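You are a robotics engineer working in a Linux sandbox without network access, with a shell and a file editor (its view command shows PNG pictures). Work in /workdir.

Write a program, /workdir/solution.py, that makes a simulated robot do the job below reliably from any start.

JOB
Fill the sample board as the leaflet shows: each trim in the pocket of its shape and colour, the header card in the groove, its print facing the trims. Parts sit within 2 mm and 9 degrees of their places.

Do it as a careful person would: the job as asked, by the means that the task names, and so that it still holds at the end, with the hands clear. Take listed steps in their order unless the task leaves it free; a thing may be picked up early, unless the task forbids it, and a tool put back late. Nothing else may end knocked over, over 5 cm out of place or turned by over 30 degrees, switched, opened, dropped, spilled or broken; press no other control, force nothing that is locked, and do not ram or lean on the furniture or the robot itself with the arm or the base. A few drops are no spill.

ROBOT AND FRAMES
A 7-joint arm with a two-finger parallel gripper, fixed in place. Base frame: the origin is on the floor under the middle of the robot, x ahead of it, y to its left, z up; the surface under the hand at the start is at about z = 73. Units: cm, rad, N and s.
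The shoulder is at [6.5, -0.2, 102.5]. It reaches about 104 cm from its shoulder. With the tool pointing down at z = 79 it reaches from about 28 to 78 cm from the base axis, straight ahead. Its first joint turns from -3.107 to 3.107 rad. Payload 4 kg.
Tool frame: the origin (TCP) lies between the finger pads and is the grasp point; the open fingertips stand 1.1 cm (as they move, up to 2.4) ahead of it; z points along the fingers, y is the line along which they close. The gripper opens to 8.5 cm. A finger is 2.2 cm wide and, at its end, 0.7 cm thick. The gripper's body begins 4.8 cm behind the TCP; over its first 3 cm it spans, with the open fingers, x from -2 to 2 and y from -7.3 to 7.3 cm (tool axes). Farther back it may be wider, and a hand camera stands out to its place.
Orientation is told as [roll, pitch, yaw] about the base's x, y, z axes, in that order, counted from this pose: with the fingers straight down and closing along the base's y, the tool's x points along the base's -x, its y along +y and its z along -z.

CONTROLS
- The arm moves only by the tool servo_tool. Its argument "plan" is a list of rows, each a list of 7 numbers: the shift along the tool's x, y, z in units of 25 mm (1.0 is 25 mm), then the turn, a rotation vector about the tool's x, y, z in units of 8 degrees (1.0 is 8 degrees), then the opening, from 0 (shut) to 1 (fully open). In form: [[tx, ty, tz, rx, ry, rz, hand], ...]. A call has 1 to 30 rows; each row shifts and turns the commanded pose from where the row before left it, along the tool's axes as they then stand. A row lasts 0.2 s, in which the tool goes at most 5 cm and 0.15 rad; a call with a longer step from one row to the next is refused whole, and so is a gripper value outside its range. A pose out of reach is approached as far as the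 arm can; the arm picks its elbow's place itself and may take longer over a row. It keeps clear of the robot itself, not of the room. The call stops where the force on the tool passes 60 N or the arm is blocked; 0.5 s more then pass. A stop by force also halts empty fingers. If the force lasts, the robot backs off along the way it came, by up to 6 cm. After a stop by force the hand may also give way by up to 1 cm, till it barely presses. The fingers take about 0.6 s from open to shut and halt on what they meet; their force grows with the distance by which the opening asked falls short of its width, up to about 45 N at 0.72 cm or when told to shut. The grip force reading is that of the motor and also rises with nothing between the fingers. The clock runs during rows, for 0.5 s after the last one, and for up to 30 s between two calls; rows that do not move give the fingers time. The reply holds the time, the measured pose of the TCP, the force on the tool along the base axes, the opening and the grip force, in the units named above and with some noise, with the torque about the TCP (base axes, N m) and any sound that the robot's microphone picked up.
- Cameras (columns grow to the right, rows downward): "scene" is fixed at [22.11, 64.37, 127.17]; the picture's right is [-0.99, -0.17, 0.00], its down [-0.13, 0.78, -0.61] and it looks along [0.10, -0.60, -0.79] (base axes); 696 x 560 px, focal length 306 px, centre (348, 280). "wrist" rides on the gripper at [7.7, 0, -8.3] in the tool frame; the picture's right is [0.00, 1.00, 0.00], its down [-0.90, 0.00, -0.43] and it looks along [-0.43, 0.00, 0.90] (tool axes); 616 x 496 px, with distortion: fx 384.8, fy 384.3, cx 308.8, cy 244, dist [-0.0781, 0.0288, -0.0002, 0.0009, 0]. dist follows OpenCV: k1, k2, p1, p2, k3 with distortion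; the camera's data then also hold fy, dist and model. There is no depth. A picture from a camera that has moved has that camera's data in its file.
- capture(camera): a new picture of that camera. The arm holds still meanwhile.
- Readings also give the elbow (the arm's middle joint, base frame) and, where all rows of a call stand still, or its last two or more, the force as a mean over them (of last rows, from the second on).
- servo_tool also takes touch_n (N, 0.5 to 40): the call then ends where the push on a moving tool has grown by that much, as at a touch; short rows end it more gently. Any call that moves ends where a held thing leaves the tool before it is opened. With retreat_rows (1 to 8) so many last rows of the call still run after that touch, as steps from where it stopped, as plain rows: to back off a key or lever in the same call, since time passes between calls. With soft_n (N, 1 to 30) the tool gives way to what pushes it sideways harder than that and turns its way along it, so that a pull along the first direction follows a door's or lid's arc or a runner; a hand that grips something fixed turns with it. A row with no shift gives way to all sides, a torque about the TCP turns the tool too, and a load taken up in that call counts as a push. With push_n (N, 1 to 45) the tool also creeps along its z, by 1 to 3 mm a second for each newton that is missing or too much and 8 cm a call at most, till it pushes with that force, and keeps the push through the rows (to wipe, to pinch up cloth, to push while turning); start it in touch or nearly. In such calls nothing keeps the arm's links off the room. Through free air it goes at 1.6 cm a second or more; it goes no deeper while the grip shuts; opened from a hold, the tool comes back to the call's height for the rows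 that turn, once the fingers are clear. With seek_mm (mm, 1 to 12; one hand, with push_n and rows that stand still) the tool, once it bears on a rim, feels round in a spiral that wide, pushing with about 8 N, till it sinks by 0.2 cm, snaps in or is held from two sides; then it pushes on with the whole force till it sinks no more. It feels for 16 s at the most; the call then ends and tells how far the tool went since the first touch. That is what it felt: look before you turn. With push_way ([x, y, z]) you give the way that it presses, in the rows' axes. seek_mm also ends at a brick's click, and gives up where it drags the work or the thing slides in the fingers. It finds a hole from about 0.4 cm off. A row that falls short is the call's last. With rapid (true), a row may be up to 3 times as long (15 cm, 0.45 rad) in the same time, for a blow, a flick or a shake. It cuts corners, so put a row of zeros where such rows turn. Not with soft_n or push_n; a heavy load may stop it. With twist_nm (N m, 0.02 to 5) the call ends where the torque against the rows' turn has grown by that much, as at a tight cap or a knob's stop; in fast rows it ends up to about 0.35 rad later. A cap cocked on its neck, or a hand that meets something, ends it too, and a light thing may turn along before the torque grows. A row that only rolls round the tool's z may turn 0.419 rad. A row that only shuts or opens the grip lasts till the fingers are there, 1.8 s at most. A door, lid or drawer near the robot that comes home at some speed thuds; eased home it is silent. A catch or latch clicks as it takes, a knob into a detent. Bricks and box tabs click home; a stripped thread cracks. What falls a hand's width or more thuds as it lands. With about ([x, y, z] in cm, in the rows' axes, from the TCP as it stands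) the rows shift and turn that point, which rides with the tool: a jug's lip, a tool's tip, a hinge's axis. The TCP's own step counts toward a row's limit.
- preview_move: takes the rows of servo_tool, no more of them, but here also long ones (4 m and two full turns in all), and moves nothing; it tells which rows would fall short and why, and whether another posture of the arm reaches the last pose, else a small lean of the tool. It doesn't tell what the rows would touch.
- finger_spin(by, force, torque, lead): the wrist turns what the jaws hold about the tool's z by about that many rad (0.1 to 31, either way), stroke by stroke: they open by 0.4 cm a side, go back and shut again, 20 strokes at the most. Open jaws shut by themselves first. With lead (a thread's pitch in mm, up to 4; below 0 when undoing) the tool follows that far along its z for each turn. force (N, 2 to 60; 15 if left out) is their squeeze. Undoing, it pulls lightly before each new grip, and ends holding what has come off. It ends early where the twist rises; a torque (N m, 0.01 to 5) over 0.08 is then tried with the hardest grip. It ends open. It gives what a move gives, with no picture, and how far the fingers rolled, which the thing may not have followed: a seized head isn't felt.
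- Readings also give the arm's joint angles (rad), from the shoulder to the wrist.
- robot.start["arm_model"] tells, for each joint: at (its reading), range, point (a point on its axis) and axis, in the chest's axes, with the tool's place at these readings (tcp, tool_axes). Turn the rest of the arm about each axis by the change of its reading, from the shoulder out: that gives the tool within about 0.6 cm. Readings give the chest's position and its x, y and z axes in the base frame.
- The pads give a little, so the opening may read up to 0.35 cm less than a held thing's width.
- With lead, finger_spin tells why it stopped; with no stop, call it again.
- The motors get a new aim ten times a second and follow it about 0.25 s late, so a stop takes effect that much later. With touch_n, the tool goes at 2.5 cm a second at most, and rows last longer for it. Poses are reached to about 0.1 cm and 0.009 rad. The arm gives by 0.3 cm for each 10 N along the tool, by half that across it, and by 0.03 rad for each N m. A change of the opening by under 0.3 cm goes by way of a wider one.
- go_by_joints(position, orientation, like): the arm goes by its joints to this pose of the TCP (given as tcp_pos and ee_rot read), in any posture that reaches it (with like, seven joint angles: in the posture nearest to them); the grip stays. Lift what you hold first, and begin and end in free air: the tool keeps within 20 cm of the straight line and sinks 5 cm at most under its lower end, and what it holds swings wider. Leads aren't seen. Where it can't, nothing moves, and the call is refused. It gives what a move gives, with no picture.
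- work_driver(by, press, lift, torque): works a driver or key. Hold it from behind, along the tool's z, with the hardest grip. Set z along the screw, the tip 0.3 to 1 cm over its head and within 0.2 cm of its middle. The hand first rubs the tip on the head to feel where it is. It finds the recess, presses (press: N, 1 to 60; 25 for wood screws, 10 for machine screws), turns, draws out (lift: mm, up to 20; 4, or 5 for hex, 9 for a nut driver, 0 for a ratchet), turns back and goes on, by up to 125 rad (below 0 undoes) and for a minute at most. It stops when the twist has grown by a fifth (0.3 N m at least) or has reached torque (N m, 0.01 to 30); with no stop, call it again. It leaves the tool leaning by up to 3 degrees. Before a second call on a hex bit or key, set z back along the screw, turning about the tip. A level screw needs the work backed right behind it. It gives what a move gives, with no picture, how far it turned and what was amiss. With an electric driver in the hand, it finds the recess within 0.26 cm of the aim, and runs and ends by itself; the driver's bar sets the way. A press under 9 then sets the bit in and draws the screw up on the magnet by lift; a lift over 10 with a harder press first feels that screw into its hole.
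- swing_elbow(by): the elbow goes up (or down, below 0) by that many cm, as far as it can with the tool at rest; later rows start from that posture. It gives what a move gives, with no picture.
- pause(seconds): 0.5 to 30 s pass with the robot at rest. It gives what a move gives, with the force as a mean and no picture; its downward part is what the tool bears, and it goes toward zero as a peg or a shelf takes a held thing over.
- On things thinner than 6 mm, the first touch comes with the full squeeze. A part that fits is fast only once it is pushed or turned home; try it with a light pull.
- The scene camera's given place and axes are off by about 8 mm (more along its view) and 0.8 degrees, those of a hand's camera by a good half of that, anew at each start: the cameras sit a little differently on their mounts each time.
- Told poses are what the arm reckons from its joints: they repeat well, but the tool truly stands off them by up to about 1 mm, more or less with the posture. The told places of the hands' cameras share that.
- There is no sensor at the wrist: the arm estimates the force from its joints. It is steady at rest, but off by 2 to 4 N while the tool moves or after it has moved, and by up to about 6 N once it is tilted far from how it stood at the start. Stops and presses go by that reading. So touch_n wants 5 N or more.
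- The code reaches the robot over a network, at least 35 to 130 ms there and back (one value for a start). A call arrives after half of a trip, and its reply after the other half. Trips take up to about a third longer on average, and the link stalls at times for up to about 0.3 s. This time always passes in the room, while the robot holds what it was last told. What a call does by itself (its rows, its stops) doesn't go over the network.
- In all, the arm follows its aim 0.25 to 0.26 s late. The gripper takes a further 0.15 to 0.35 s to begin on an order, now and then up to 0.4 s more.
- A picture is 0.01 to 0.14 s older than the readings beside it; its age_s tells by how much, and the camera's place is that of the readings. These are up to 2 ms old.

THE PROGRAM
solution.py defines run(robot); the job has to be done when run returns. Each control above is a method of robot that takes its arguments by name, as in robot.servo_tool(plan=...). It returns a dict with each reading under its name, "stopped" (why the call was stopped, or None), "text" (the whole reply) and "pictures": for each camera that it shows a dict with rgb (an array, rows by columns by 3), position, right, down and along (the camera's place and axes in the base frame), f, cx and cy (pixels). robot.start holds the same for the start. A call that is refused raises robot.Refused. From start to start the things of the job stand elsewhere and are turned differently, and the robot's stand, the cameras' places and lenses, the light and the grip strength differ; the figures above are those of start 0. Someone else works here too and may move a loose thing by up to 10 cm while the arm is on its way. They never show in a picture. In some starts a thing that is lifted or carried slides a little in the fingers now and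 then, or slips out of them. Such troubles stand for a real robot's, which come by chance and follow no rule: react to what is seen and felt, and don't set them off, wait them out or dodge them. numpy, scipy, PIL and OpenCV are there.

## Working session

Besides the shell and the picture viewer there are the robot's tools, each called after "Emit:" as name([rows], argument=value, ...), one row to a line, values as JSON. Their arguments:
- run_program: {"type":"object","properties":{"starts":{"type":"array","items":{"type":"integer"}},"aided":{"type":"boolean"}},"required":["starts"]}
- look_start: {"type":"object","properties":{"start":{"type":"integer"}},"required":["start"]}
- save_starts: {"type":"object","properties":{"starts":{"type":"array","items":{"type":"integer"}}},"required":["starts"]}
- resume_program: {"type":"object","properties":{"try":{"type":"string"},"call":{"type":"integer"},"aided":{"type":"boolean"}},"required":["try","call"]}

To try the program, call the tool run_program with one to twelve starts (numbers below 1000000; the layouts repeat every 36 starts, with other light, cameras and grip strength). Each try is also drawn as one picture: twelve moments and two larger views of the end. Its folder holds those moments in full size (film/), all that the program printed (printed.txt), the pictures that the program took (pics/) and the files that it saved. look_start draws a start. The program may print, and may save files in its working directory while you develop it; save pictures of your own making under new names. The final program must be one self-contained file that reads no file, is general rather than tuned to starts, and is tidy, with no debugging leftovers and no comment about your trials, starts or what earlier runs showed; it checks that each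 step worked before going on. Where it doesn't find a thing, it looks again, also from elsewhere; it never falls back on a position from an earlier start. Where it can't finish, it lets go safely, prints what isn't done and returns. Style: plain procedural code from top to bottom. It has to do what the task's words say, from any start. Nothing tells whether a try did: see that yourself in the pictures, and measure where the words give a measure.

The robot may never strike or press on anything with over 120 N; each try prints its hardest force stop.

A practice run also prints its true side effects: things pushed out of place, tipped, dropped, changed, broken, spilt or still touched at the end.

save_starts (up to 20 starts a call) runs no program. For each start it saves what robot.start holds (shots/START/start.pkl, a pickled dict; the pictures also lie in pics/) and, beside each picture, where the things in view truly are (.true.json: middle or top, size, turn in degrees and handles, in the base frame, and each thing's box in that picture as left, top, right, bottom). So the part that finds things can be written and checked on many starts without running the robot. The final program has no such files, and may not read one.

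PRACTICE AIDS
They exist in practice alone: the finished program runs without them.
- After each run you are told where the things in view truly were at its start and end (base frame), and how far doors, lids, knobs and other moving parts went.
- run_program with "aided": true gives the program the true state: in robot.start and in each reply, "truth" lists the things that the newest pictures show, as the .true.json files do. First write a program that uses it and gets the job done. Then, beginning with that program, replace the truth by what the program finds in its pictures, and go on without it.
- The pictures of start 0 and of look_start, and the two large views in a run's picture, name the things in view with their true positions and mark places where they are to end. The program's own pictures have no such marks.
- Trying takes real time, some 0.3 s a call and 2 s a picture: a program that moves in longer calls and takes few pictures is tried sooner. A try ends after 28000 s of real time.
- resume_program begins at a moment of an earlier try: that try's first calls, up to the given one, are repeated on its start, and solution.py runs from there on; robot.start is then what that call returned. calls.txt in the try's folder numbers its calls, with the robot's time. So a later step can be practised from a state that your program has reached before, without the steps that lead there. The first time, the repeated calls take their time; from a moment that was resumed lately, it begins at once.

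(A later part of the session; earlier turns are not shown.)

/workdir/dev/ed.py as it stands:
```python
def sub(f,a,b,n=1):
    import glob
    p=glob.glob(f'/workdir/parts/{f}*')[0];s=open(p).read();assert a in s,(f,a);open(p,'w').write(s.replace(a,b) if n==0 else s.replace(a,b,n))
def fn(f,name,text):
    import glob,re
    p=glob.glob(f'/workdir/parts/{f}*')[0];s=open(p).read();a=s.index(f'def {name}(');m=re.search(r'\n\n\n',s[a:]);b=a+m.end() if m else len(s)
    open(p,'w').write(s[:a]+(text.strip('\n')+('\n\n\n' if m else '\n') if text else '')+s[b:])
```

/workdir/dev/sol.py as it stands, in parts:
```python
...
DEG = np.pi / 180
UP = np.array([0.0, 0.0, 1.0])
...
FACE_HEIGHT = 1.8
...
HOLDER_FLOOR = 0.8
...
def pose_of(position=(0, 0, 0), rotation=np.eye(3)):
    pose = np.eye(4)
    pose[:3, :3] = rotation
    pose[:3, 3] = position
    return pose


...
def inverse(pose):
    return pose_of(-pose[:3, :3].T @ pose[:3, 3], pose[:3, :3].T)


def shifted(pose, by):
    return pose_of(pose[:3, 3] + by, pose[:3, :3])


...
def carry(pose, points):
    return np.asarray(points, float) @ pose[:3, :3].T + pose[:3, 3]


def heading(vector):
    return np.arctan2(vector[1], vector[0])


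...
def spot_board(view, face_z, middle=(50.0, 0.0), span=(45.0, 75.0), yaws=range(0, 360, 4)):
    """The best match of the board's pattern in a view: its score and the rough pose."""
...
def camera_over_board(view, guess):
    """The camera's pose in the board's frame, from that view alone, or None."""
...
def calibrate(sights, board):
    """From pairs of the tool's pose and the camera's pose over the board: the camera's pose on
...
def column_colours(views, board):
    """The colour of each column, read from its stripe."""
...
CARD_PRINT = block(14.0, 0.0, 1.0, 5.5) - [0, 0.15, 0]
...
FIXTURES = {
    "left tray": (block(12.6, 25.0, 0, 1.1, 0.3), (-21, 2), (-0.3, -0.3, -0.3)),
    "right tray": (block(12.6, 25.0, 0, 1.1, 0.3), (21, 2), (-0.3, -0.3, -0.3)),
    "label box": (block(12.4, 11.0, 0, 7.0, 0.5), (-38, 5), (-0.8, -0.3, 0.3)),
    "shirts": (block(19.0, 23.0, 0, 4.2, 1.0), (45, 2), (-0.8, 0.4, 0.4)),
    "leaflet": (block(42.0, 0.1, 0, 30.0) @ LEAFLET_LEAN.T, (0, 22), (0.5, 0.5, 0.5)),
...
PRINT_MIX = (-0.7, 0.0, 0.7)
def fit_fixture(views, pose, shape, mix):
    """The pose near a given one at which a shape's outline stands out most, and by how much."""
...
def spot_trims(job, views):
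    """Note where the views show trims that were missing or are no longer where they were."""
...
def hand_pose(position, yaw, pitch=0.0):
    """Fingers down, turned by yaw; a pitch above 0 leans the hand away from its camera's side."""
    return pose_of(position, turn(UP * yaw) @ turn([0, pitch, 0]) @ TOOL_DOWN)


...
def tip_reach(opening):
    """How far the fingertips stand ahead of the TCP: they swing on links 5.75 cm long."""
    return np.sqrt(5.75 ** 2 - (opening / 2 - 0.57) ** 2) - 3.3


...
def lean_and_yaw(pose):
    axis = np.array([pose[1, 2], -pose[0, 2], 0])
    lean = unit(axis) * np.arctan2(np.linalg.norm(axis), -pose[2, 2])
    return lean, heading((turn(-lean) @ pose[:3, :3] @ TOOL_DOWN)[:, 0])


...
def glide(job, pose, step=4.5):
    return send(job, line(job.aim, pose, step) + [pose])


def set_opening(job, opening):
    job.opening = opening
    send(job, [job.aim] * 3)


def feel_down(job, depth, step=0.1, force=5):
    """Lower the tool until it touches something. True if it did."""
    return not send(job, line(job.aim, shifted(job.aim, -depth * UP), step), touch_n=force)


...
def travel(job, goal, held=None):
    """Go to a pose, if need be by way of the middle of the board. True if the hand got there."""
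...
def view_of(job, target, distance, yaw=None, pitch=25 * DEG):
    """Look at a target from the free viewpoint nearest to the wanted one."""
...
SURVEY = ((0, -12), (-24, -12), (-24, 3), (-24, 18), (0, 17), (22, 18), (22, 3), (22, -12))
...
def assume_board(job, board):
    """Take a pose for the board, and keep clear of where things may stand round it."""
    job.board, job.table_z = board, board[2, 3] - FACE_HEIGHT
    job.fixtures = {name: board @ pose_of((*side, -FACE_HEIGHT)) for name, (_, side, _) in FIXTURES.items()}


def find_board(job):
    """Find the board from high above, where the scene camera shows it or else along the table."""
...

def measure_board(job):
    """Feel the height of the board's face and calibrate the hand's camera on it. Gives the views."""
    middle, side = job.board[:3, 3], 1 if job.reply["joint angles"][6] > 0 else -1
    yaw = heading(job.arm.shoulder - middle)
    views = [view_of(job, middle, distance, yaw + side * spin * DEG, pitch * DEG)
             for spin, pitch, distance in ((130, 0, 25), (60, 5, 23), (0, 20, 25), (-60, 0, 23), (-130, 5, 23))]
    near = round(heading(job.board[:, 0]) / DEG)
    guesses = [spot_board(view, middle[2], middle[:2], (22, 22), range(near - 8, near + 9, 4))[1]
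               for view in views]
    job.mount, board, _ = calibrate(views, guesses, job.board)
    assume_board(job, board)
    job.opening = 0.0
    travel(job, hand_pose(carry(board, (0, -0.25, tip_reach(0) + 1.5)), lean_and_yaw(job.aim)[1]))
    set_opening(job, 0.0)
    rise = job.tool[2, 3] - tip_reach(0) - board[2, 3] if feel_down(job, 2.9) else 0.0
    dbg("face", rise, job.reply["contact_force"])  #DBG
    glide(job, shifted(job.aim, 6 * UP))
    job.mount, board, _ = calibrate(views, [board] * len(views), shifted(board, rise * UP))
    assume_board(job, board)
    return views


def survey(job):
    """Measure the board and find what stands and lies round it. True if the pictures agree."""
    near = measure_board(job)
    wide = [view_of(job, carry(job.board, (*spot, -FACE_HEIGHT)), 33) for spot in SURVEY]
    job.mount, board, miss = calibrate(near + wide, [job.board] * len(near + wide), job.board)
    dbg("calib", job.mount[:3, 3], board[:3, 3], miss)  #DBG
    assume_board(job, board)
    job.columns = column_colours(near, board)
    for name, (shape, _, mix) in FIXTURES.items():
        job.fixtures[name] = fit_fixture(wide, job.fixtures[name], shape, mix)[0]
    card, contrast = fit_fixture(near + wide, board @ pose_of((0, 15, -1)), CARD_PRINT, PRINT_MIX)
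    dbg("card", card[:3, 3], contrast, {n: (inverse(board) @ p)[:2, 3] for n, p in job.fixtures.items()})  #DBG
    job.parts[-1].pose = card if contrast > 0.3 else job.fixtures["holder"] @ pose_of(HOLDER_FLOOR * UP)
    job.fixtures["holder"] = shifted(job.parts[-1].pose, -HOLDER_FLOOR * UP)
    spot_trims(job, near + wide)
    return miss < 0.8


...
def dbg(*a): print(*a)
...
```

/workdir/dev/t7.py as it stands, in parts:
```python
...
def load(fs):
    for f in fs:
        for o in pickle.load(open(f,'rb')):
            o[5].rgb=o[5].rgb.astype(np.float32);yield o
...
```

```bash
cd /workdir && cat parts/80_act.py parts/90_run.py dev/tail.py dev/build.sh dev/ed.py dev/show.sh dev/ld.py
```

```text
# ---------------------------------------------------------------- moving the trims

HOVER = 3.5
SUNK = 0.22


def holding(job, part):
    return job.reply["opening"] > 0.6 * part.width and "left the tool" not in str(job.reply["stopped"])


def let_go(job, play=RELEASE_PLAY):
    """Open a little and draw the fingers straight up."""
    set_opening(job, job.reply["opening"] + play)
    send(job, [shifted(job.aim, rise * UP) for rise in (0.2, 0.6, 1.2, 2.2, HOVER, HOVER)])


def sees_in_place(job, view, part, reaches):
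    """Refine a lying trim's pose from a close view. False if it is no longer about where it was."""
    if out_of_sight(job, obstacles(job, without=part), part.kind, part.pose, view.tool):
        return True
    pose, share = fit_part(job, [view], part, part.pose, sliding(part.kind, part.pose), reaches=reaches)
    distance, angle = apart(pose, part.pose)
    dbg("see", share, pose[:2, 3] - part.pose[:2, 3], angle / DEG, err(part, pose))  #DBG
    part.pose = pose if share > 0.38 else None
    return part.pose is not None and distance < 0.5 and angle < 15 * DEG


def between_pads(job, part):
    """A part's pose in the tool frame once the pads have centred it and turned it square to them."""
    pose = inverse(job.tool) @ part.pose
    middle = middle_of(part.kind, pose) * (1, 0, 1)
    axis = pose[:3, 2 if part.kind in ROUND else abs(pose[1, :3]).argmax()]
    square = unit(axis * ((1, 0, 1) if part.kind in ROUND else (0, 1, 0)))
    rotation = turn(unit(np.cross(axis, square)) * np.arccos(min(axis @ square, 1))) @ pose[:3, :3]
    return pose_of(middle - rotation[:, 2] * SIZES[part.kind][2] / 2, rotation)


def pick_up(job, part, move):
    """Take a trim as planned, looking at it on the way down. True if it is in the fingers."""
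    grip = inverse(part.pose) @ move.pick
    job.opening = move.opening
    if not travel(job, shifted(move.pick, HOVER * UP)):
        return False
    view = look(job)
    there = sees_in_place(job, view, part, (10, 5, 3, 2))
    known = [other.pose for other in job.parts]
    spot_trims(job, [view])
    if not there or any(other.pose is not pose for other, pose in zip(job.parts, known)):
        return False
    tool = part.pose @ grip
    glide(job, shifted(tool, HOVER * UP))
    if (not feel_down(job, HOVER, 0.4, force=8) and sees_in_place(job, look(job), part, (6, 3, 2))
            and apart(part.pose @ grip, job.tool)[0] < 0.4):
        set_opening(job, 0.0)
        dbg("closed", job.reply["opening"], job.reply["contact_force"])  #DBG
        if abs(job.reply["opening"] - move.width) < 0.45:
            part.in_hand, part.width = between_pads(job, part), job.reply["opening"]
            return True
        set_opening(job, move.opening)
    glide(job, shifted(tool, HOVER * UP), 2.0)
    inspect(job, part, tool @ inverse(grip))
    return False


def track_held(job, view, part):
    """Note how far the held trim has slid down between the pads, if the camera sees it from the side."""
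    before = view.tool @ part.in_hand
    pose, share = fit_part(job, [view], part, before, (0, 0, 0.3, 0, 0, 0), reaches=(14, 7, 3, 2))
    slid = before[2, 3] - pose[2, 3]
    dbg("held", share, slid, unit(view.pose[:3, 3] - pose[:3, 3])[2], err(part, before))  #DBG
    seen = share > 0.4 and unit(view.pose[:3, 3] - pose[:3, 3])[2] < 0.94
    part.pose = pose if seen and 0.08 < slid < 1.2 else before
    part.in_hand = inverse(view.tool) @ part.pose


def seated_tool(job, part):
    """The tool's pose with the held part in its place, by the least turn."""
    place = place_of(job, part)
    spin = heading((inverse(place) @ job.tool @ part.in_hand)[:, 0])
    if part.kind not in ROUND:
        spin -= wrap(spin, np.pi)
    return place @ level_pose((0, 0, 0), spin) @ inverse(part.in_hand)


def lower_into(job, tool, depth, spread):
    """Sink the held part toward the tool's goal. Gives how far the tool stays above that.

    Where the part meets the rim, it is rubbed lightly round an ellipse with the half axes in spread.
    """
    if not glide(job, shifted(tool, (job.aim[2, 3] - tool[2, 3]) * UP), 0.3):
        return np.inf
    if not feel_down(job, max(job.aim[2, 3] - tool[2, 3] - depth - 0.3, 0.1), 0.15, force=7):
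        above = shifted(tool, (depth + 0.25) * UP)
        send(job, [above] + line(above, shifted(tool, -0.1 * UP), 0.08), pressing=True, touch_n=5)
    height = job.tool[2, 3] - tool[2, 3]
    dbg("  sunk", job.tool[:3, 3] - tool[:3, 3], job.reply["contact_force"])  #DBG
    if height < SUNK:
        return height
    rows = int(np.linalg.norm(spread[0]) * 250)
    spiral = [shifted(tool, (1 - t) * np.array([np.cos(t * rows / 2.5), np.sin(t * rows / 2.5)]) @ spread
                      + (height - 0.08 - 0.07 * t) * UP) for t in np.linspace(0, 1, rows)]
    send(job, spiral, pressing=True, touch_n=14)
    dbg("  rubbed", job.tool[:3, 3] - tool[:3, 3], job.reply["contact_force"])  #DBG
    glide(job, shifted(tool, (job.tool[2, 3] - tool[2, 3]) * UP))
    send(job, line(job.aim, shifted(tool, (min(height - depth, 0) - 0.1) * UP), 0.08), pressing=True, touch_n=5)
    dbg("  sunk again", job.tool[:3, 3] - tool[:3, 3], job.reply["contact_force"])  #DBG
    return job.tool[2, 3] - tool[2, 3]


def put_in_pocket(job, part, tool):
    """Carry the held trim to its pocket and seat it. True if it went in and was let go."""
    for radius in (0.12, 0.22):
        if not travel(job, shifted(tool, (POCKET_DEPTH + 1.2) * UP), part) or not holding(job, part):
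            return False
        view = look(job)
        track_held(job, view, part)
        follow_board(job, view)
        tool = seated_tool(job, part)
        height = lower_into(job, tool, POCKET_DEPTH, radius * np.eye(3)[:2])
        if not holding(job, part):
            return False
        if height < SUNK:
            let_go(job)
            view = look(job)
            part.pose = place_of(job, part)
            follow_board(job, view)
            if not check_seat(job, [view], part):
                inspect(job, part, part.pose)
            return True
        look(job)  #DBG
        dbg("  low", err(part, job.tool @ part.in_hand))  #DBG
    return False


def put_down(job, part, tool):
    """Set the held trim down where the tool's pose says, by touch."""
    if not travel(job, shifted(tool, 1.2 * UP), part):
        return False
    feel_down(job, 1.7)
    dbg("put down", job.tool[:3, 3] - tool[:3, 3], job.reply["contact_force"])  #DBG
    part.pose = job.tool @ part.in_hand
    let_go(job, PICK_PLAY)
    inspect(job, part, part.pose)
    return True


def give_up_hold(job, part):
    """Put the trim down on a free spot if it is still held, to be looked for afresh."""
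    part.pose = None
    if not holding(job, part):
        return
    solids, points = obstacles(job), hand_points(part.width + PICK_PLAY)
    pose = job.tool @ part.in_hand
    goals = spot_goals(part, pose, np.eye(3), free_spots(job, solids, pose[:3, 3]))
    tools = [(cost, goal @ inverse(part.in_hand)) for cost, goal in goals]
    tools.sort(key=lambda pair: pair[0] + awkwardness(job, solids, pair[1], points))
    if not tools or not put_down(job, part, tools[0][1]) and holding(job, part):
        feel_down(job, 12, 0.2)
        let_go(job)


def place_trim(job, part):
    for _ in range(9):
        if part.pose is None and not search_for(job, part) or part.seated:
            return
        move = plan_move(job, part)
        dbg("PLAN", part.colour, part.kind, job.reply["time"], carry(inverse(job.board), part.pose[:3, 3]), part.pose[2, 2], move and (move.final, move.cost, move.width, np.arcsin(move.pick[2, 0]) / DEG))  #DBG
        if move is None:
            return
        if not pick_up(job, part, move):
            continue
        if not (put_in_pocket if move.final else put_down)(job, part, move.put):
            give_up_hold(job, part)


# ---------------------------------------------------------------- moving the card

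CARD_TOP = rectangle_rim(0, 0, 14.0, 0.3, 0.04, outward=-1) + (0, 0, 5.5, 0, 0, 0)


def find_card(job, card):
    """Measure the card on its print, from either side of where it should be. True if it is seen."""
    holder = job.fixtures["holder"] @ pose_of(HOLDER_FLOOR * UP)
    for guess in (card.pose, place_of(job, card), holder, holder @ level_pose((0, 0, 0), np.pi)):
        view = view_of(job, carry(guess, (0, -2, 2)), 24, heading(guess[:, 1]), -12 * DEG)
        card.pose = fit_fixture([view], guess, CARD_PRINT, PRINT_MIX)[0]
        pose, share = fit_part(job, [view], card, card.pose, (0.3, 0.3, 0.03, 0, 0.03, 0.03), axes=guess[:3, :3])
        dbg("find card", share, pose[:3, 3] - card.pose[:3, 3], err(card, pose))  #DBG
        if share > 0.5:
            card.pose = pose
            follow_board(job, view)
            check_seat(job, [view], card)
            return True
    return False


def card_grip(job, card):
    """The best hold on the card's top edge, with the camera just over one end, in the card's frame."""
    solids, points = obstacles(job, without=card), hand_points(0.3 + PICK_PLAY)
    options = []
    for yaw, pitch in product((0, np.pi), np.arange(-20, 31, 10) * DEG):
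        grip = hand_pose((np.cos(yaw), 0, 3.7), yaw, pitch) @ pose_of(-UP * tip_reach(0.3))
        options.append((6 * abs(pitch) + sum(awkwardness(job, solids, pose @ grip, points)
                                             for pose in (card.pose, place_of(job, card))), grip))
    return min(options, key=lambda option: option[0])[1]


def track_card(job, view, card, pose):
    """Refine the card's pose on the end of its top edge under the camera. True if it shows there."""
    side = np.sign(view.tool[:3, 0] @ pose[:3, 0])
    fit = fit_rims(view, pose, CARD_TOP[CARD_TOP[:, 0] * side > 4.5], (10, 5, 3, 2))
    dbg("top edge", None if fit is None else ((inverse(pose) @ fit)[:3, 3], apart(pose, fit)[1] / DEG, err(card, fit)))  #DBG
    if fit is not None:
        end = carry(inverse(pose), at_height(view, [project(view, carry(fit, (7 * side, 0, 5.5)))],
                                             carry(pose, (7 * side, 0, 5.5))[2])[0])
        pose = pose @ pose_of((end[0] - 7 * side, 0, 0))
        dbg("  end", end, err(card, pose))  #DBG
    card.pose, card.in_hand = pose, inverse(view.tool) @ pose
    return fit is not None


def pick_up_card(job, card):
    grip = card_grip(job, card)
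    job.opening = 0.3 + PICK_PLAY
    tool = card.pose @ grip
    if not travel(job, shifted(tool, HOVER * UP)) or not track_card(job, look(job), card, card.pose):
        return False
    if not feel_down(job, HOVER, 0.3, force=7):
        card.width = 0.3
        set_opening(job, 0.0)
        view = look(job)
        dbg("closed", job.reply["opening"], job.reply["contact_force"])  #DBG
        if track_card(job, view, card, view.tool @ inverse(grip)):
            return glide(job, shifted(job.aim, 1.5 * UP), 0.3)
    let_go(job, PICK_PLAY)
    return False


def put_in_groove(job, card):
    """Carry the held card over the groove and lower it in."""
    if travel(job, shifted(place_of(job, card) @ inverse(card.in_hand), (GROOVE_DEPTH + 1.0) * UP), card):
        for radius in (0.12, 0.2, 0.12, 0.3):
            glide(job, shifted(job.aim, 0.6 * UP), 0.4)
            view = look(job)
            track_card(job, view, card, job.tool @ card.in_hand)
            follow_board(job, view)
            tool = place_of(job, card) @ inverse(card.in_hand)
            if lower_into(job, tool, GROOVE_DEPTH, (job.board[:3, :2] * (radius, 0.03)).T) < SUNK:
                break
    card.pose = job.tool @ card.in_hand
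    let_go(job, PICK_PLAY)


def place_card(job, card):
    for _ in range(6):
        if not find_card(job, card) or card.seated:
            return
        if pick_up_card(job, card):
            put_in_groove(job, card)


# ---------------------------------------------------------------- the job

def check_board(job):
    """Look over the whole board, and closely at any trim that doesn't seem to be in its place."""
    doubtful = [part for part in job.parts[:-1] if part.seated]
    for spin in (70 * DEG, -70 * DEG):
        view = view_of(job, job.board[:3, 3], 28, heading(job.board[:, 1]) + spin, 0.0)
        follow_board(job, view)
        doubtful = [part for part in doubtful if not check_seat(job, [view], part)]
    for part in doubtful:
        inspect(job, part, part.pose)


def fill_board(job):
    for _ in range(3):
        for part in job.parts:
            if not part.seated:
                (place_card if part.kind == "card" else place_trim)(job, part)
        check_board(job)
        if all(part.seated for part in job.parts):
            return


def run(robot):
    start = robot.start
    tool = tool_pose(start)
    parts = [SimpleNamespace(kind=kind, colour=colour, pose=None, seated=False, in_hand=None, width=None)
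             for kind, colour in [*product(KINDS, COLOURS), ("card", "header")]]
    job = SimpleNamespace(robot=robot, reply=start, arm=measure_arm(start), tool=tool, aim=tool, parts=parts,
                          opening=FULL_OPENING, mount=inverse(tool) @ told_pose(start["pictures"]["wrist"]))
    JOB.append(job)  #DBG
    if find_board(job) and survey(job):
        fill_board(job)
    else:
        print("The sample board was not found.")
    for part in parts:
        if not part.seated:
            print(f"Not done: the {part.colour} {part.kind} is not in its place.")


# ---- development only: record every reply
import pickle as _pk, time as _tm, traceback as _tb
np.set_printoptions(suppress=True, precision=3, linewidth=250, legacy='1.25')
_run = run
TRUTH = {}
JOB = []
BUDGET = 560
_T0 = _tm.time()
_L = []
_F = [None]
def _fmt(a):
    if isinstance(a, (float, np.floating)): return '%.3f' % a
    if isinstance(a, tuple): return '(' + ' '.join(_fmt(x) for x in a) + ')'
    return str(a)
def dbg(*a):
    if _F[0] is None: _F[0] = open('dbg.txt', 'w')
    print('c%d p%d' % (len(_L) - 1, sum(1 for x in _L if x[0] == 'capture')), *[_fmt(x) for x in a], file=_F[0], flush=True)
def err(part, pose):
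    t = TRUTH.get(part.colour + ' ' + part.kind)
    return '' if t is None else 'err %s tilt %s' % ((middle_of(part.kind, pose) - t['centre']).round(2), t['tilt'])
class _Rec:
    def __init__(s, robot):
        s.r = robot; s.start = robot.start; s.Refused = robot.Refused; s.keep('start', {}, robot.start)
    def keep(s, name, kw, r):
        d = dict(r); d['pictures'] = {c: {k: v for k, v in p.items() if k != 'rgb'} for c, p in r.get('pictures', {}).items()}
        if name == 'capture' and JOB:
            d['job'] = _pk.dumps({k: v for k, v in vars(JOB[0]).items() if k not in ('robot', 'reply')} | {'reply': {k: v for k, v in JOB[0].reply.items() if k != 'pictures'}})
        _L.append((name, kw, d))
        if r.get('pictures'):
            for t in r.get('truth') or []: TRUTH[t['name']] = t
    def __getattr__(s, name):
        def f(**kw):
            if len(_L) > BUDGET or _tm.time() - _T0 > 1500: raise RuntimeError('budget')
            r = getattr(s.r, name)(**kw); s.keep(name, kw, r); return r
        return f
def run(robot):
    rec = _Rec(robot); t = _tm.time()
    try: _run(rec)
    finally:
        _pk.dump(_L, open('log.pkl', 'wb')); print('real', round(_tm.time() - t), 'cpu', round(_tm.process_time()))
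cd /workdir; cat parts/[0-9]*.py dev/tail.py > solution.py
(cat parts/[0-9]*.py; printf '\ndef dbg(*a): print(*a)\ndef err(*a): return ""\nJOB=[]\n') > dev/sol.py
cat parts/[0-9]*.py | grep -v '#DBG' > dev/final.py
def sub(f,a,b,n=1):
    import glob
    p=glob.glob(f'/workdir/parts/{f}*')[0];s=open(p).read();assert a in s,(f,a);open(p,'w').write(s.replace(a,b) if n==0 else s.replace(a,b,n))
def fn(f,name,text):
    import glob,re
    p=glob.glob(f'/workdir/parts/{f}*')[0];s=open(p).read();a=s.index(f'def {name}(');m=re.search(r'\n\n\n',s[a:]);b=a+m.end() if m else len(s)
    open(p,'w').write(s[:a]+(text.strip('\n')+('\n\n\n' if m else '\n') if text else '')+s[b:])
# compact digest of a run: only what is unusual
for d in /workdir/runs/$1; do echo "== $d"; python /workdir/dev/digest.py $d $2; done
from sol import *
import sol,pickle,time,json,glob,sys
from mont import mont
np.set_printoptions(suppress=True,precision=2,linewidth=200,legacy='1.25')
def bgr(v): return v.rgb.clip(0,255).astype(np.uint8)[:,:,::-1].copy()
def quiet(): sol.dbg=lambda *a:None
class Run:
    def __init__(s,d):
        s.d=glob.glob(f'/workdir/runs/{d}')[0];s.L=pickle.load(open(s.d+'/log.pkl','rb'));s.cap=[None]+[i for i,x in enumerate(s.L) if x[0]=='capture']
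        s.pics=sorted(glob.glob(s.d+'/pics/*wrist.png'),key=lambda f:int(f.split('/')[-1].split('_')[0]));s.lines=open(s.d+'/dbg.txt').read().split('\n')
    def __call__(s,p):
        d=s.L[s.cap[p]][2];job=SimpleNamespace(**pickle.loads(d['job']));pic=dict(d['pictures']['wrist']);pic['rgb']=cv2.imread(s.pics[p])[:,:,::-1]
        if not hasattr(job,'mount'): job.mount=CAMERA_MOUNT@job.correction
        job.robot=SimpleNamespace(capture=lambda camera:{'pictures':{'wrist':pic}})
        v=look(job);v.truth={t['name']:t for t in d.get('truth') or []};v.raw=pic['rgb']
        job.P={q.colour+' '+q.kind:q for q in job.parts}
        return job,v
def crop(v,pose,pieces,colour,k=3,h=65,gain=1.,marks=True,text=''):
    c=project(v,carry(pose,np.vstack(pieces).mean(0))).round()
    M=np.array([[k,0,k*(h-c[0])],[0,k,k*(h-c[1])]],float);im=cv2.warpAffine((bgr(v)*gain).clip(0,255).astype(np.uint8),M,(int(2*h*k),int(2*h*k)),flags=cv2.INTER_CUBIC)
    if marks:
        S=silhouette(v,pose,pieces,2);hid=~in_sight(v,S[1])
        for p,hh in zip(S[1],hid): cv2.circle(im,tuple((M@[*p,1]).round().astype(int)),1,(255,255,0) if hh else (255,255,255),-1)
        for p in outline_edges(v,pose,pieces,colour,3)[0][1]: cv2.circle(im,tuple((M@[*p,1]).round().astype(int)),1,(255,0,255),-1)
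    cv2.putText(im,text,(3,14),0,.5,(0,0,255),1)
    return im
```

```bash
cd /workdir && cat dev/t14.py dev/t11.py dev/digest.py; ls runs; ls dev; cat runs/010_start7/printed.txt | head; grep -n -i -E "card|top edge|end |sunk|rubbed|STOP" runs/010_start7/dbg.txt | tail -70 | cut -c1-200
```

```text
from t13 import *
for d in sys.argv[1:]:
    R=Run(d);B,J=true_board(R);J=R(15)[0];S=[]
    for p in range(2,7):
        job,v=R(p);v.pose=v.tool@J.mount;S.append((v.tool,camera_over_board(v,J.board)))
    mount,board,miss=calibrate(S,J.board)
    D=mount@inverse(J.mount);print(d,'miss',round(miss,3),'mount change',D[:3,3],turn_vector(D[:3,:3])/DEG,'board',board[:3,3]-B[:3,3])
    for M in (J.mount,mount):
        Y=[];Z=[]
        for p in [int(l.split()[1][1:]) for l in R.lines if ' held ' in l]:
            job,v=R(p);job.mount=M;v=look(job);q=min((q for q in job.parts if q.in_hand is not None and not q.seated),key=lambda q:np.linalg.norm(place_of(job,q)[:3,3]-v.tool[:3,3]))
            P=v.tool@q.in_hand;ax=turn(UP*lean_and_yaw(v.tool)[1]);f,s=fit_part(job,[v],q,P,(0,.3,.3,0,0,0),axes=ax,reaches=(10,5,3,2))
            if s>.5 and q.kind in ROUND: Y.append((f[:3,3]-P[:3,3])@ax[:,1])
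            q.pose=P;follow_board(job,v);Z.append(job.board[2,3]-board[2,3])
        print('   y',np.array(Y),' z',np.mean(Z).round(3),np.std(Z).round(3))
from ld import *
ims=[]
def rect(v,pose,xs,ys,z,plane='xy',gain=1.8,marks=()):
    g=grid(xs,ys,z)
    if plane=='xz': g=g[...,[0,2,1]]
    im=(sample(v.rgb,project(v,carry(pose,g)))*gain).clip(0,255).astype(np.uint8)[:,:,::-1].copy()
    for x,y in marks: cv2.circle(im,(int(round((x-xs[0])/(xs[1]-xs[0]))),int(round((y-ys[0])/(ys[1]-ys[0])))),2,(0,255,0),-1)
    return im
if __name__=='__main__':
  xs=np.arange(-8.5,8.5,.025)
  for d,p in (('010_start3',87),('010_start7',79),('010_start3',3),('010_start3',5)):
    R=Run(d);job,v=R(p);j2=R(80)[0];v.pose=v.tool@j2.mount;B=fit_rims(v,j2.board)
    if B is None: B=j2.board
    ims.append(rect(v,B,xs,np.arange(10,6.8,-.025),.6,gain=2.5,marks=[(a,8.4+b) for a in(-7,7) for b in(-.15,.15)]))
  A=np.vstack([np.hstack(ims[:2]),np.hstack(ims[2:])]);ims=[]
  for d,p in (('010_start3',94),('010_start3',100),('010_start7',86),('010_start7',90),('010_start3',133),('010_start7',115)):
    R=Run(d);job,v=R(p);follow_board(job,v)
    ims.append(rect(v,place_of(job,job.parts[-1]),xs,np.arange(6.5,0,-.025),-.15,'xz',gain=1.5,marks=[(a,b) for a in(-7,7) for b in(1,5.5)]))
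  cv2.imwrite('../v/a.png',np.vstack([A]+[np.hstack(ims[i:i+2]) for i in(0,2,4)]))
import sys,re
L=open(sys.argv[1]+'/dbg.txt').read().split('\n');full=len(sys.argv)>2
num=lambda s:[float(x) for x in re.findall(r'-?\d+\.\d*',s)]
blocks=[[]]
for l in L:
    if ' PLAN ' in l or (' find card' in l and not any('find card' in x for x in blocks[-1])): blocks.append([])
    if l: blocks[-1].append(re.sub(r'\s+',' ',l).replace('[ ','[').replace(' ]',']'))
clean=0
for b in blocks:
    odd=[]
    for l in b:
        k=l.split()[2];n=num(l)
        if k=='STOP': bad='changed by' not in l
        elif k=='see': bad=n[0]<.6 or max(map(abs,n[1:3]))>.25
        elif k=='held': bad=n[0]<.45 or abs(n[1])>.08 and n[2]<.94
        elif k=='sunk': bad=abs(n[2])>.13 or 'again' in l
        elif k=='seat?': bad=n[0]>0 and (n[0]<.65 or (n[1]**2+n[2]**2)**.5>.14)
        elif k=='board': bad='None' in l or max(map(abs,n[:3]))>.25
        elif k=='find': bad=n[0]<.6
        elif k=='top': bad='None' in l
        elif k=='calib': bad=n[-1]>.4
        elif k=='card': bad=n[3]<.4
        else: bad=k not in('PLAN','closed','spot','face','end','rubbed')
        if bad: odd.append(l)
    if ' PLAN ' in b[0] and not any('seat?' in l for l in b) and not odd: odd=['(cut short)']
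    if odd or full:
        print(b[0][:120])
        for l in (b[1:] if full else odd): print('    '+l[:125])
    else: clean+=1
print('clean blocks',clean,'last',L[-2][:40])
003_start3
004_start3
005_start3
006_start13
006_start14
006_start17
006_start22
006_start7
006_start9
007_start3
007_start7
008_start3
009_start3
009_start7
010_start14
010_start3
010_start7
010_start9
ba.py
ba2.py
ba3.py
base.py
boards.pkl
build.sh
cal3.pkl
cal3b.pkl
digest.py
ds10.pkl
ds9.pkl
ed.py
exp1.py
final.py
ld.py
mk_ds.py
mont.py
show.sh
sol.py
survey_test.py
sv13.pkl
sv14.pkl
sv17.pkl
sv22.pkl
sv7.pkl
sv9.pkl
t10.py
t11.py
t12.py
t13.py
t14.py
t15.py
t16.py
t5.py
t6.py
t7.py
t8.py
t9.py
t_1.py
t_2.py
t_3.py
t_4.py
t_all.py
t_ba.py
t_c.py
t_d.py
t_edge.py
t_f.py
t_fix.py
t_fix2.py
t_lay.py
t_mount.py
t_p.py
t_plan.py
t_shape.py
t_spot.py
t_tri.py
tail.py
real 476 cpu 25
222:c327 p93   end [7.    0.027 5.5  ] err [-6.   -5.76  3.3 ] tilt 0
224:c330 p93   sunk [-0.006  0.033 -0.082] [-1.2, 0.5, 0.2]
225:c334 p94 find card 0.928 [ 0.002  0.03  -0.027] err [-6.04 -5.71  0.54] tilt 0
227:c334 p94 seat? header card 0.903 [-0.155 -0.208] 0.231
228:c336 p95 top edge ([-0.032 -0.002  0.009] 0.153 err [-6.07 -5.69  0.55] tilt 0)
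229:c336 p95   end [ 6.968 -0.02   5.5  ] err [-6.07 -5.68  0.54] tilt 0
231:c339 p96 top edge ([0.012 0.012 0.066] 0.004 err [-6.08 -5.68  0.59] tilt 0)
232:c339 p96   end [7.015 0.014 5.5  ] err [-6.08 -5.69  0.53] tilt 0
233:c343 p97 top edge ([-0.032 -0.034  0.014] 0.241 err [-6.05 -5.72  3.34] tilt 0)
234:c343 p97   end [ 6.969 -0.004  5.5  ] err [-6.03 -5.7   3.32] tilt 0
236:c346 p97   sunk [-0.046  0.02  -0.047] [-1.5, 0.4, 0.6]
237:c350 p98 find card 0.912 [ 0.03   0.032 -0.024] err [-6.07 -5.67  0.53] tilt 0
239:c350 p98 seat? header card 0.902 [-0.234 -0.368] 0.177
240:c352 p99 top edge ([-0.056  0.028  0.006] 0.415 err [-6.09 -5.61  0.54] tilt 0)
241:c352 p99   end [ 6.944 -0.023  5.5  ] err [-6.11 -5.63  0.53] tilt 0
243:c355 p100 top edge ([-0.038  0.034  0.031] 0.464 err [-6.07 -5.63  0.61] tilt 0)
244:c355 p100   end [ 6.962 -0.021  5.5  ] err [-6.1  -5.66  0.58] tilt 0
245:c359 p101 top edge ([-0.004  0.015  0.043] 0.093 err [-6.05 -5.68  3.52] tilt 0)
246:c359 p101   end [6.997 0.028 5.5  ] err [-6.05 -5.69  3.48] tilt 0
248:c362 p101   sunk [ 0.035 -0.039 -0.014] [-0.8, 0.1, 2.3]
249:c366 p102 find card 0.921 [ 0.053  0.008 -0.036] err [-5.95 -5.84  0.57] tilt 0
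251:c366 p102 seat? header card 0.898 [-0.054 -0.222] 0.121
252:c368 p103 top edge ([-0.138  0.03   0.023] 1.609 err [-6.02 -5.72  0.6 ] tilt 0)
253:c368 p103   end [ 6.86  -0.166  5.496] err [-6.05 -5.74  0.57] tilt 0
255:c371 p104 top edge ([-0.164 -0.015  0.025] 0.474 err [-6.09 -5.74  0.62] tilt 0)
256:c371 p104   end [ 6.836 -0.072  5.495] err [-6.08 -5.73  0.59] tilt 0
257:c375 p105 top edge ([-0.025 -0.047  0.016] 0.372 err [-6.04 -5.71  3.39] tilt 0)
258:c375 p105   end [ 6.976 -0.001  5.5  ] err [-6.01 -5.68  3.38] tilt 0
260:c378 p105 STOP stopped in row 14: the force on the tool changed by as much  0.650 0.003 [-2.3, 0.0, 1.1] 0.290 [1.052, 0.974, 0.848, 1.368, -0.752, 1.131, -0.892]
261:c378 p105   sunk [-0.031 -0.014  0.549] [-2.3, 0.0, 1.1]
262:c379 p105   rubbed [-0.011 -0.004  0.509] [-1.9, 0.0, 4.1]
263:c381 p105 STOP stopped in row 8: the force on the tool changed by as much a 0.871 0.003 [-1.2, -0.2, 1.6] 0.290 [1.051, 0.977, 0.843, 1.368, -0.752, 1.127, -0.894]
264:c381 p105   sunk again [-0.021  0.036  0.319] [-1.2, -0.2, 1.6]
265:c383 p106 top edge None
267:c386 p106 STOP stopped in row 17: the force on the tool changed by as much  0.411 0.004 [-1.6, -0.1, 0.3] 0.290 [1.047, 0.976, 0.838, 1.368, -0.749, 1.124, -0.894]
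268:c386 p106   sunk [ 0.016 -0.071  0.304] [-1.6, -0.1, 0.3]
269:c388 p106   rubbed [ 0.006 -0.001  0.284] [-2.0, -0.2, 2.4]
270:c390 p106 STOP stopped in row 6: the force on the tool changed by as much a 1.090 0.002 [-1.8, -0.7, 0.0] 0.290 [1.047, 0.974, 0.834, 1.368, -0.745, 1.124, -0.897]
271:c390 p106   sunk again [-0.004 -0.011  0.294] [-1.8, -0.7, 0.0]
272:c392 p107 top edge None
274:c395 p107 STOP stopped in row 18: the force on the tool changed by as much  0.404 0.002 [-1.0, 0.3, 0.6] 0.290 [1.044, 0.972, 0.829, 1.37, -0.74, 1.121, -0.899]
275:c395 p107   sunk [-0.014  0.     0.303] [-1.0, 0.3, 0.6]
276:c396 p107   rubbed [0.006 0.    0.293] [-0.8, -0.3, 3.1]
277:c398 p107 STOP stopped in row 6: the force on the tool changed by as much a 1.100 0.002 [-1.3, -0.9, 0.2] 0.290 [1.042, 0.972, 0.826, 1.368, -0.738, 1.119, -0.901]
278:c398 p107   sunk again [-0.014  0.     0.303] [-1.3, -0.9, 0.2]
279:c400 p108 top edge None
281:c403 p108 STOP stopped in row 18: the force on the tool changed by as much  0.384 0.002 [-0.5, 0.3, 0.2] 0.290 [1.04, 0.969, 0.82, 1.37, -0.735, 1.117, -0.902]
282:c403 p108   sunk [-0.009 -0.015  0.284] [-0.5, 0.3, 0.2]
283:c406 p108   rubbed [-0.009  0.095  0.314] [-1.8, -0.3, 3.3]
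284:c408 p108 STOP stopped in row 6: the force on the tool changed by as much a 1.132 0.001 [-1.5, -0.9, -0.5] 0.290 [1.037, 0.967, 0.813, 1.367, -0.73, 1.115, -0.906]
285:c408 p108   sunk again [ 0.061 -0.015  0.314] [-1.5, -0.9, -0.5]
295:c412 p109 seat? red bell end 0.783 [-0.061  0.015] 0.000
296:c412 p109 seat? yellow bell end 0.891 [-0.044  0.035] 0.000
297:c412 p109 seat? green bell end 0.862 [0.014 0.059] 0.000
298:c412 p109 seat? blue bell end 0.873 [-0.03   0.013] 0.000
304:c418 p111 find card 0.595 [0.189 0.223 0.004] err [-6.02 -5.77  0.94] tilt 0
306:c418 p111 seat? header card 0.479 [0.313 0.312] 3.697
307:c420 p112 top edge ([0.133 0.121 0.02 ] 0.541 err [-5.84 -5.78  0.97] tilt 0)
308:c420 p112   end [7.133 0.188 5.49 ] err [-5.93 -5.87  0.95] tilt 0
310:c423 p113 top edge ([0.098 0.044 0.018] 0.025 err [-5.9  -5.84  1.02] tilt 0)
311:c423 p113   end [7.099 0.048 5.492] err [-5.92 -5.87  1.  ] tilt 0
312:c427 p114 top edge ([0.    0.013 0.005] 0.065 err [-6.04 -5.65  3.23] tilt 0)
313:c427 p114   end [7.    0.021 5.5  ] err [-6.05 -5.66  3.22] tilt 0
315:c430 p114   sunk [ 0.004 -0.013  0.045] [-1.2, 0.1, 1.1]
316:c434 p115 find card 0.836 [-0.004  0.031 -0.031] err [-6.05 -5.84  0.65] tilt 0
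318:c434 p115 seat? header card 0.851 [-0.097 -0.132] 0.212
328:c436 p116 seat? red bell end 0.717 [-0.056  0.023] 0.000
329:c436 p116 seat? yellow bell end 0.898 [-0.037  0.035] 0.000
330:c436 p116 seat? green bell end 0.862 [0.016 0.06 ] 0.000
331:c436 p116 seat? blue bell end 0.847 [-0.032  0.02 ] 0.000
```

```bash
cd /workdir/dev && python t11.py && ls ../runs/010_start7/ ../runs/010_start7/film; python - <<'E'
import json,glob
f=glob.glob('/workdir/shots/7/pics/*scene.true.json') or glob.glob('/workdir/shots/7/*scene*.json')
print(f)
d=json.load(open(f[0]))
for t in (d if isinstance(d,list) else d.get('things',d)):
    if 'card' in t['name'] or 'board' in t['name'] or 'holder' in t['name']: print(t)
E
```

```text
board (array([ 0.04, -0.01,  0.01]), -0.09890562938046517)
board (array([ 0.03, -0.03,  0.04]), 0.009723619283281259)
board (array([-0.02, -0.03,  0.1 ]), -0.1325772015165641)
board (array([ 0.05, -0.05,  0.09]), -0.15298191252182122)
board (array([0.06, 0.06, 0.  ]), -0.0822160419220558)
board (array([-0.03, -0.07,  0.07]), -0.04102377536314859)
../runs/010_start7/:
calls.txt
dbg.txt
film
film.png
log.pkl
pics
printed.txt
solution.py

../runs/010_start7/film:
00_0s.png
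01_28s.png
02_76s.png
03_101s.png
04_151s.png
05_191s.png
06_267s.png
07_335s.png
08_477s.png
09_595s.png
10_774s.png
11_850s.png
['/workdir/shots/7/pics/000_scene.true.json']
{'name': 'header card', 'centre': [58.9, 38.7, 76.5], 'size': [14.0, 0.3, 5.5], 'yaw': -56.0, 'tilt': 0, 'foot_top_z': [73.8, 79.3], 'box': [306, 282, 341, 303]}
```

View /workdir/v/a.png

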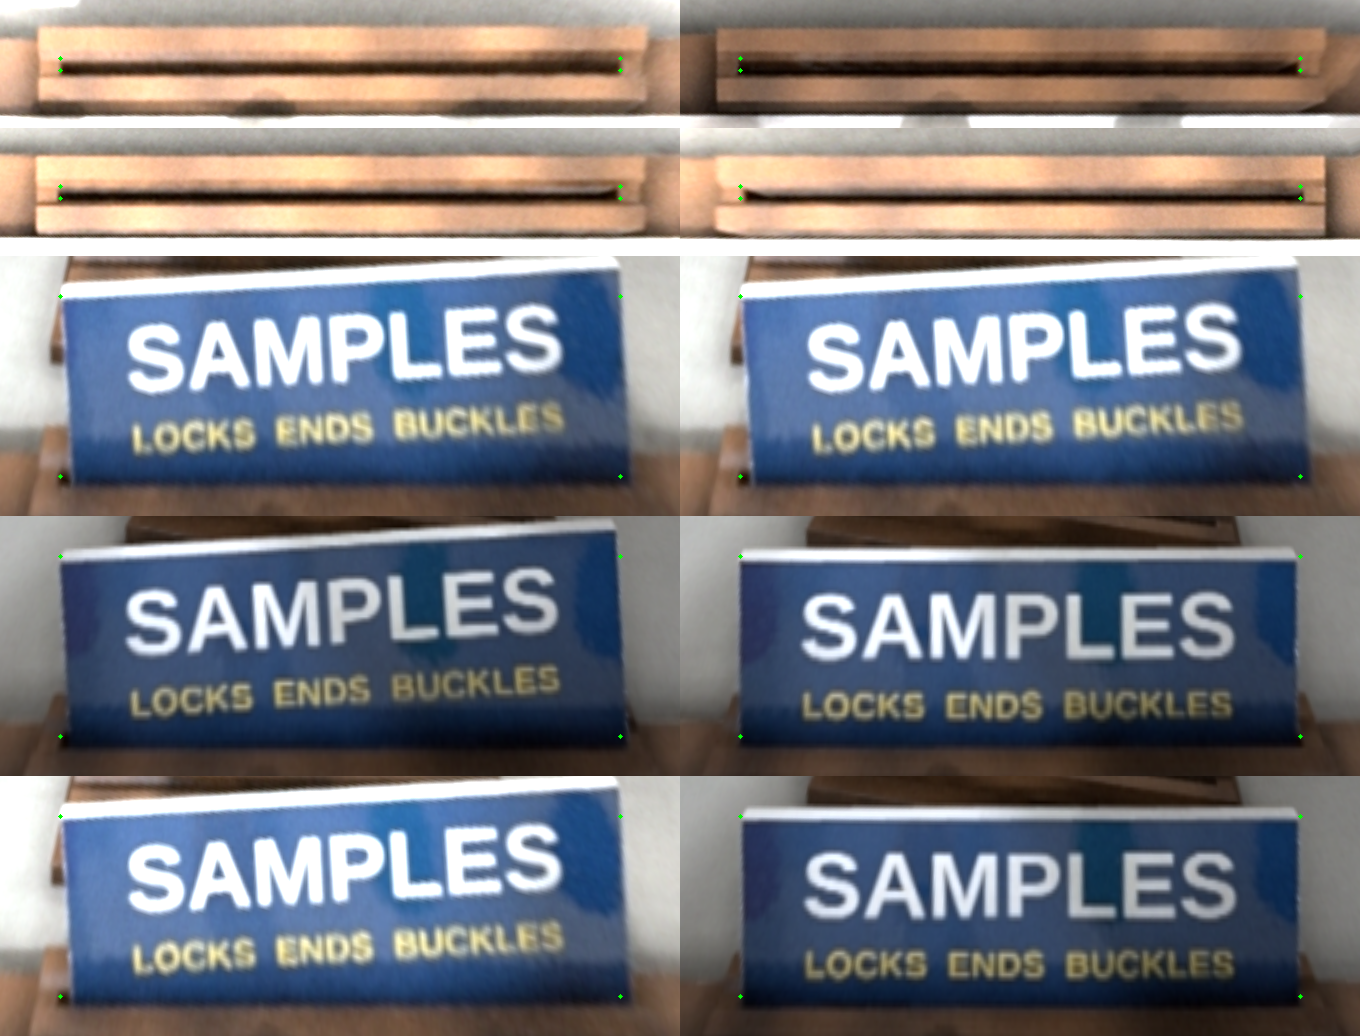

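```bash
cd /workdir/dev && cat > /tmp/e1.py <<'E'
import sys; sys.path.insert(0,'/workdir/dev')
from ed import *
fn('70','measure_board','''
def measure_board(job):
    """Calibrate the hand's camera on the board and feel the height of its face.

    Gives the views, or none if they don't agree with each other.
    """
    middle, side = job.board[:3, 3], 1 if job.reply["joint angles"][6] > 0 else -1
    yaw, near = heading(job.arm.shoulder - middle), round(heading(job.board[:, 0]) / DEG)
    views, sights = [], []
    for spin, pitch, distance in ((130, 0, 25), (60, 5, 23), (0, 20, 25), (-60, 0, 23), (-130, 5, 23)):
        view = view_of(job, middle, distance, yaw + side * spin * DEG, pitch * DEG)
        guess = spot_board(view, middle[2], middle[:2], (26, 26), range(near - 8, near + 9, 4))[1]
        camera = camera_over_board(view, guess)
        views.append(view)
        if camera is not None:
            sights.append((view.tool, camera))
    if len(sights) < 4:
        return []
    mount, board, miss = calibrate(sights, job.board)
    dbg("calib", mount[:3, 3], board[:3, 3], len(sights), miss)  #DBG
    if miss > 0.3:
        return []
    assume_board(job, board)
    job.opening = 0.0
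    travel(job, hand_pose(carry(board, (0, -0.25, tip_reach(0) + 1.5)), lean_and_yaw(job.aim)[1]))
    set_opening(job, 0.0)
    rise = job.tool[2, 3] - tip_reach(0) - board[2, 3] if feel_down(job, 2.9) else 0.0
    glide(job, shifted(job.aim, 6 * UP))
    job.mount, board, miss = calibrate(sights, shifted(board, rise * UP))
    dbg("face", rise, job.reply["contact_force"], miss)  #DBG
    assume_board(job, board)
    for view in views:
        view.pose = view.tool @ job.mount
    return views
''')
fn('70','survey','''
def survey(job):
    """Find and measure the board, then what stands and lies round it. True if that worked."""
    near = measure_board(job) if find_board(job) else []
    if not near:
        return False
    wide = [view_of(job, carry(job.board, (*spot, -FACE_HEIGHT)), 33) for spot in SURVEY]
    job.columns = column_colours(near, job.board)
    for name, (shape, _, mix) in FIXTURES.items():
        job.fixtures[name] = fit_fixture(wide, job.fixtures[name], shape, mix)[0]
    card, contrast = fit_fixture(near + wide, job.board @ pose_of((0, 15, -1)), CARD_PRINT, PRINT_MIX)
    dbg("card", card[:3, 3], contrast, {n: (inverse(job.board) @ p)[:2, 3] for n, p in job.fixtures.items()})  #DBG
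    job.parts[-1].pose = card if contrast > 0.3 else job.fixtures["holder"] @ pose_of(HOLDER_FLOOR * UP)
    job.fixtures["holder"] = shifted(job.parts[-1].pose, -HOLDER_FLOOR * UP)
    spot_trims(job, near + wide)
    return True
''')
sub('90','if find_board(job) and survey(job):','if any(survey(job) for _ in range(3)):')
E
python /tmp/e1.py; sh build.sh; cat t15.py t16.py; grep -n "spot yellow bell" ../runs/010_start9/dbg.txt | cut -c1-150; sed -n '/PLAN yellow bell/,+12p' ../runs/010_start9/dbg.txt | cut -c1-160 | head -40
```

```text
from ld import *
ims=[]
for a in sys.argv[1:]:
    d,p,n=a.split(':');R=Run(d);job,v=R(int(p));n=n.replace('_',' ');q=job.P[n];t=v.truth[n]
    off=np.r_[0,0,job.board[2,3]-74.8]
    pose=level_pose(np.array(t['centre'])-[0,0,SIZES[q.kind][2]/2]+off,t['yaw']*DEG)
    ims.append(crop(views_on(job,[v],q,pose)[0],pose,SHAPES[q.kind],q.colour,k=2,h=80,gain=1.4,text=a[4:]))
cv2.imwrite('../v/a.png',mont(ims,4))
from ld import *
R=Run(sys.argv[1]);n=sys.argv[2].replace('_',' ');J=R(15)[0];q=J.P[n];V=[];ims=[]
for x in J.parts[:-1]: x.pose=None
for p in range(2,15):
    job,v=R(p);job.mount=J.mount;w=look(job);V.append(w);w.p=p
    if n in v.truth: t=v.truth[n]
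for g in sightings(J,V,q.colour):
    print(g.spot,[v.p for v in g.views],{k:best_rest(g,k)[0].round(1) for k in KINDS},[m[q.kind][0].min().round(1) for m in g.matches])
pose=level_pose(np.array(t['centre'])-[0,0,SIZES[q.kind][2]/2],t['yaw']*DEG);print(t)
for v in V:
    if in_sight(v,project(v,pose[:3,3])):
        ims.append(crop(v,pose,SHAPES[q.kind],q.colour,k=2.5,h=50,marks=False,text=str(v.p)));w=SimpleNamespace(**vars(v));w.rgb=v.rgb*.4+150*has_colour(cv2.GaussianBlur(v.rgb,(0,0),.7),q.colour)[...,None];ims.append(crop(w,pose,SHAPES[q.kind],q.colour,k=2.5,h=50,marks=False))
cv2.imwrite(sys.argv[3],mont(ims[:8],4))
12:c33 p14 spot yellow bell end 2 -2.627 0.489 [26.308 33.738 73.368] 1.000 True
97:c155 p49 spot yellow bell end 1 -1.276 0.000 [26.348 33.651 73.368] 1.000 True
101:c157 p50 spot yellow bell end 1 -1.118 0.000 [26.342 33.647 73.368] 1.000 True
142:c222 p69 spot yellow bell end 1 -1.442 0.964 [26.346 33.682 73.368] 1.000 True
c228 p72 PLAN yellow bell end 427.500 [-19.298  -9.644  -1.398] 1.000 (True 3.572 1.500 10.000)
c230 p73 see 0.850 [-0.078 -0.008] 0.000 err [ 0.03  0.02 -0.03] tilt 0
c233 p74 see 0.615 [0.001 0.021] 0.000 err [ 0.03  0.04 -0.03] tilt 0
c234 p74 closed 1.370 [0.8, 1.1, 2.8]
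c236 p75 held 0.410 -0.085 0.902 err [ 0.06 -0.04 -0.08] tilt 6
c236 p75 board ([0.002 0.034 0.003] -0.014)
c239 p75   sunk [ 0.011 -0.035 -0.001] [0.3, -0.4, 2.5]
c242 p76 board ([ 0.016 -0.005 -0.013] -0.034)
c242 p76 seat? yellow bell end 0.864 [0.001 0.03 ] 0.000
c242 p76 PLAN green bell end 453.600 [-13.823  18.148  -1.788] 1.000 (True 1.503 1.500 0.000)
c244 p77 see 0.875 [-0.045 -0.002] 0.000 err [-0.03 -0.05 -0.03] tilt 0
c247 p78 see 0.784 [0.013 0.047] 0.000 err [-0.01 -0.01 -0.03] tilt 0
c248 p78 closed 1.400 [0.3, -0.9, 0.6]
```

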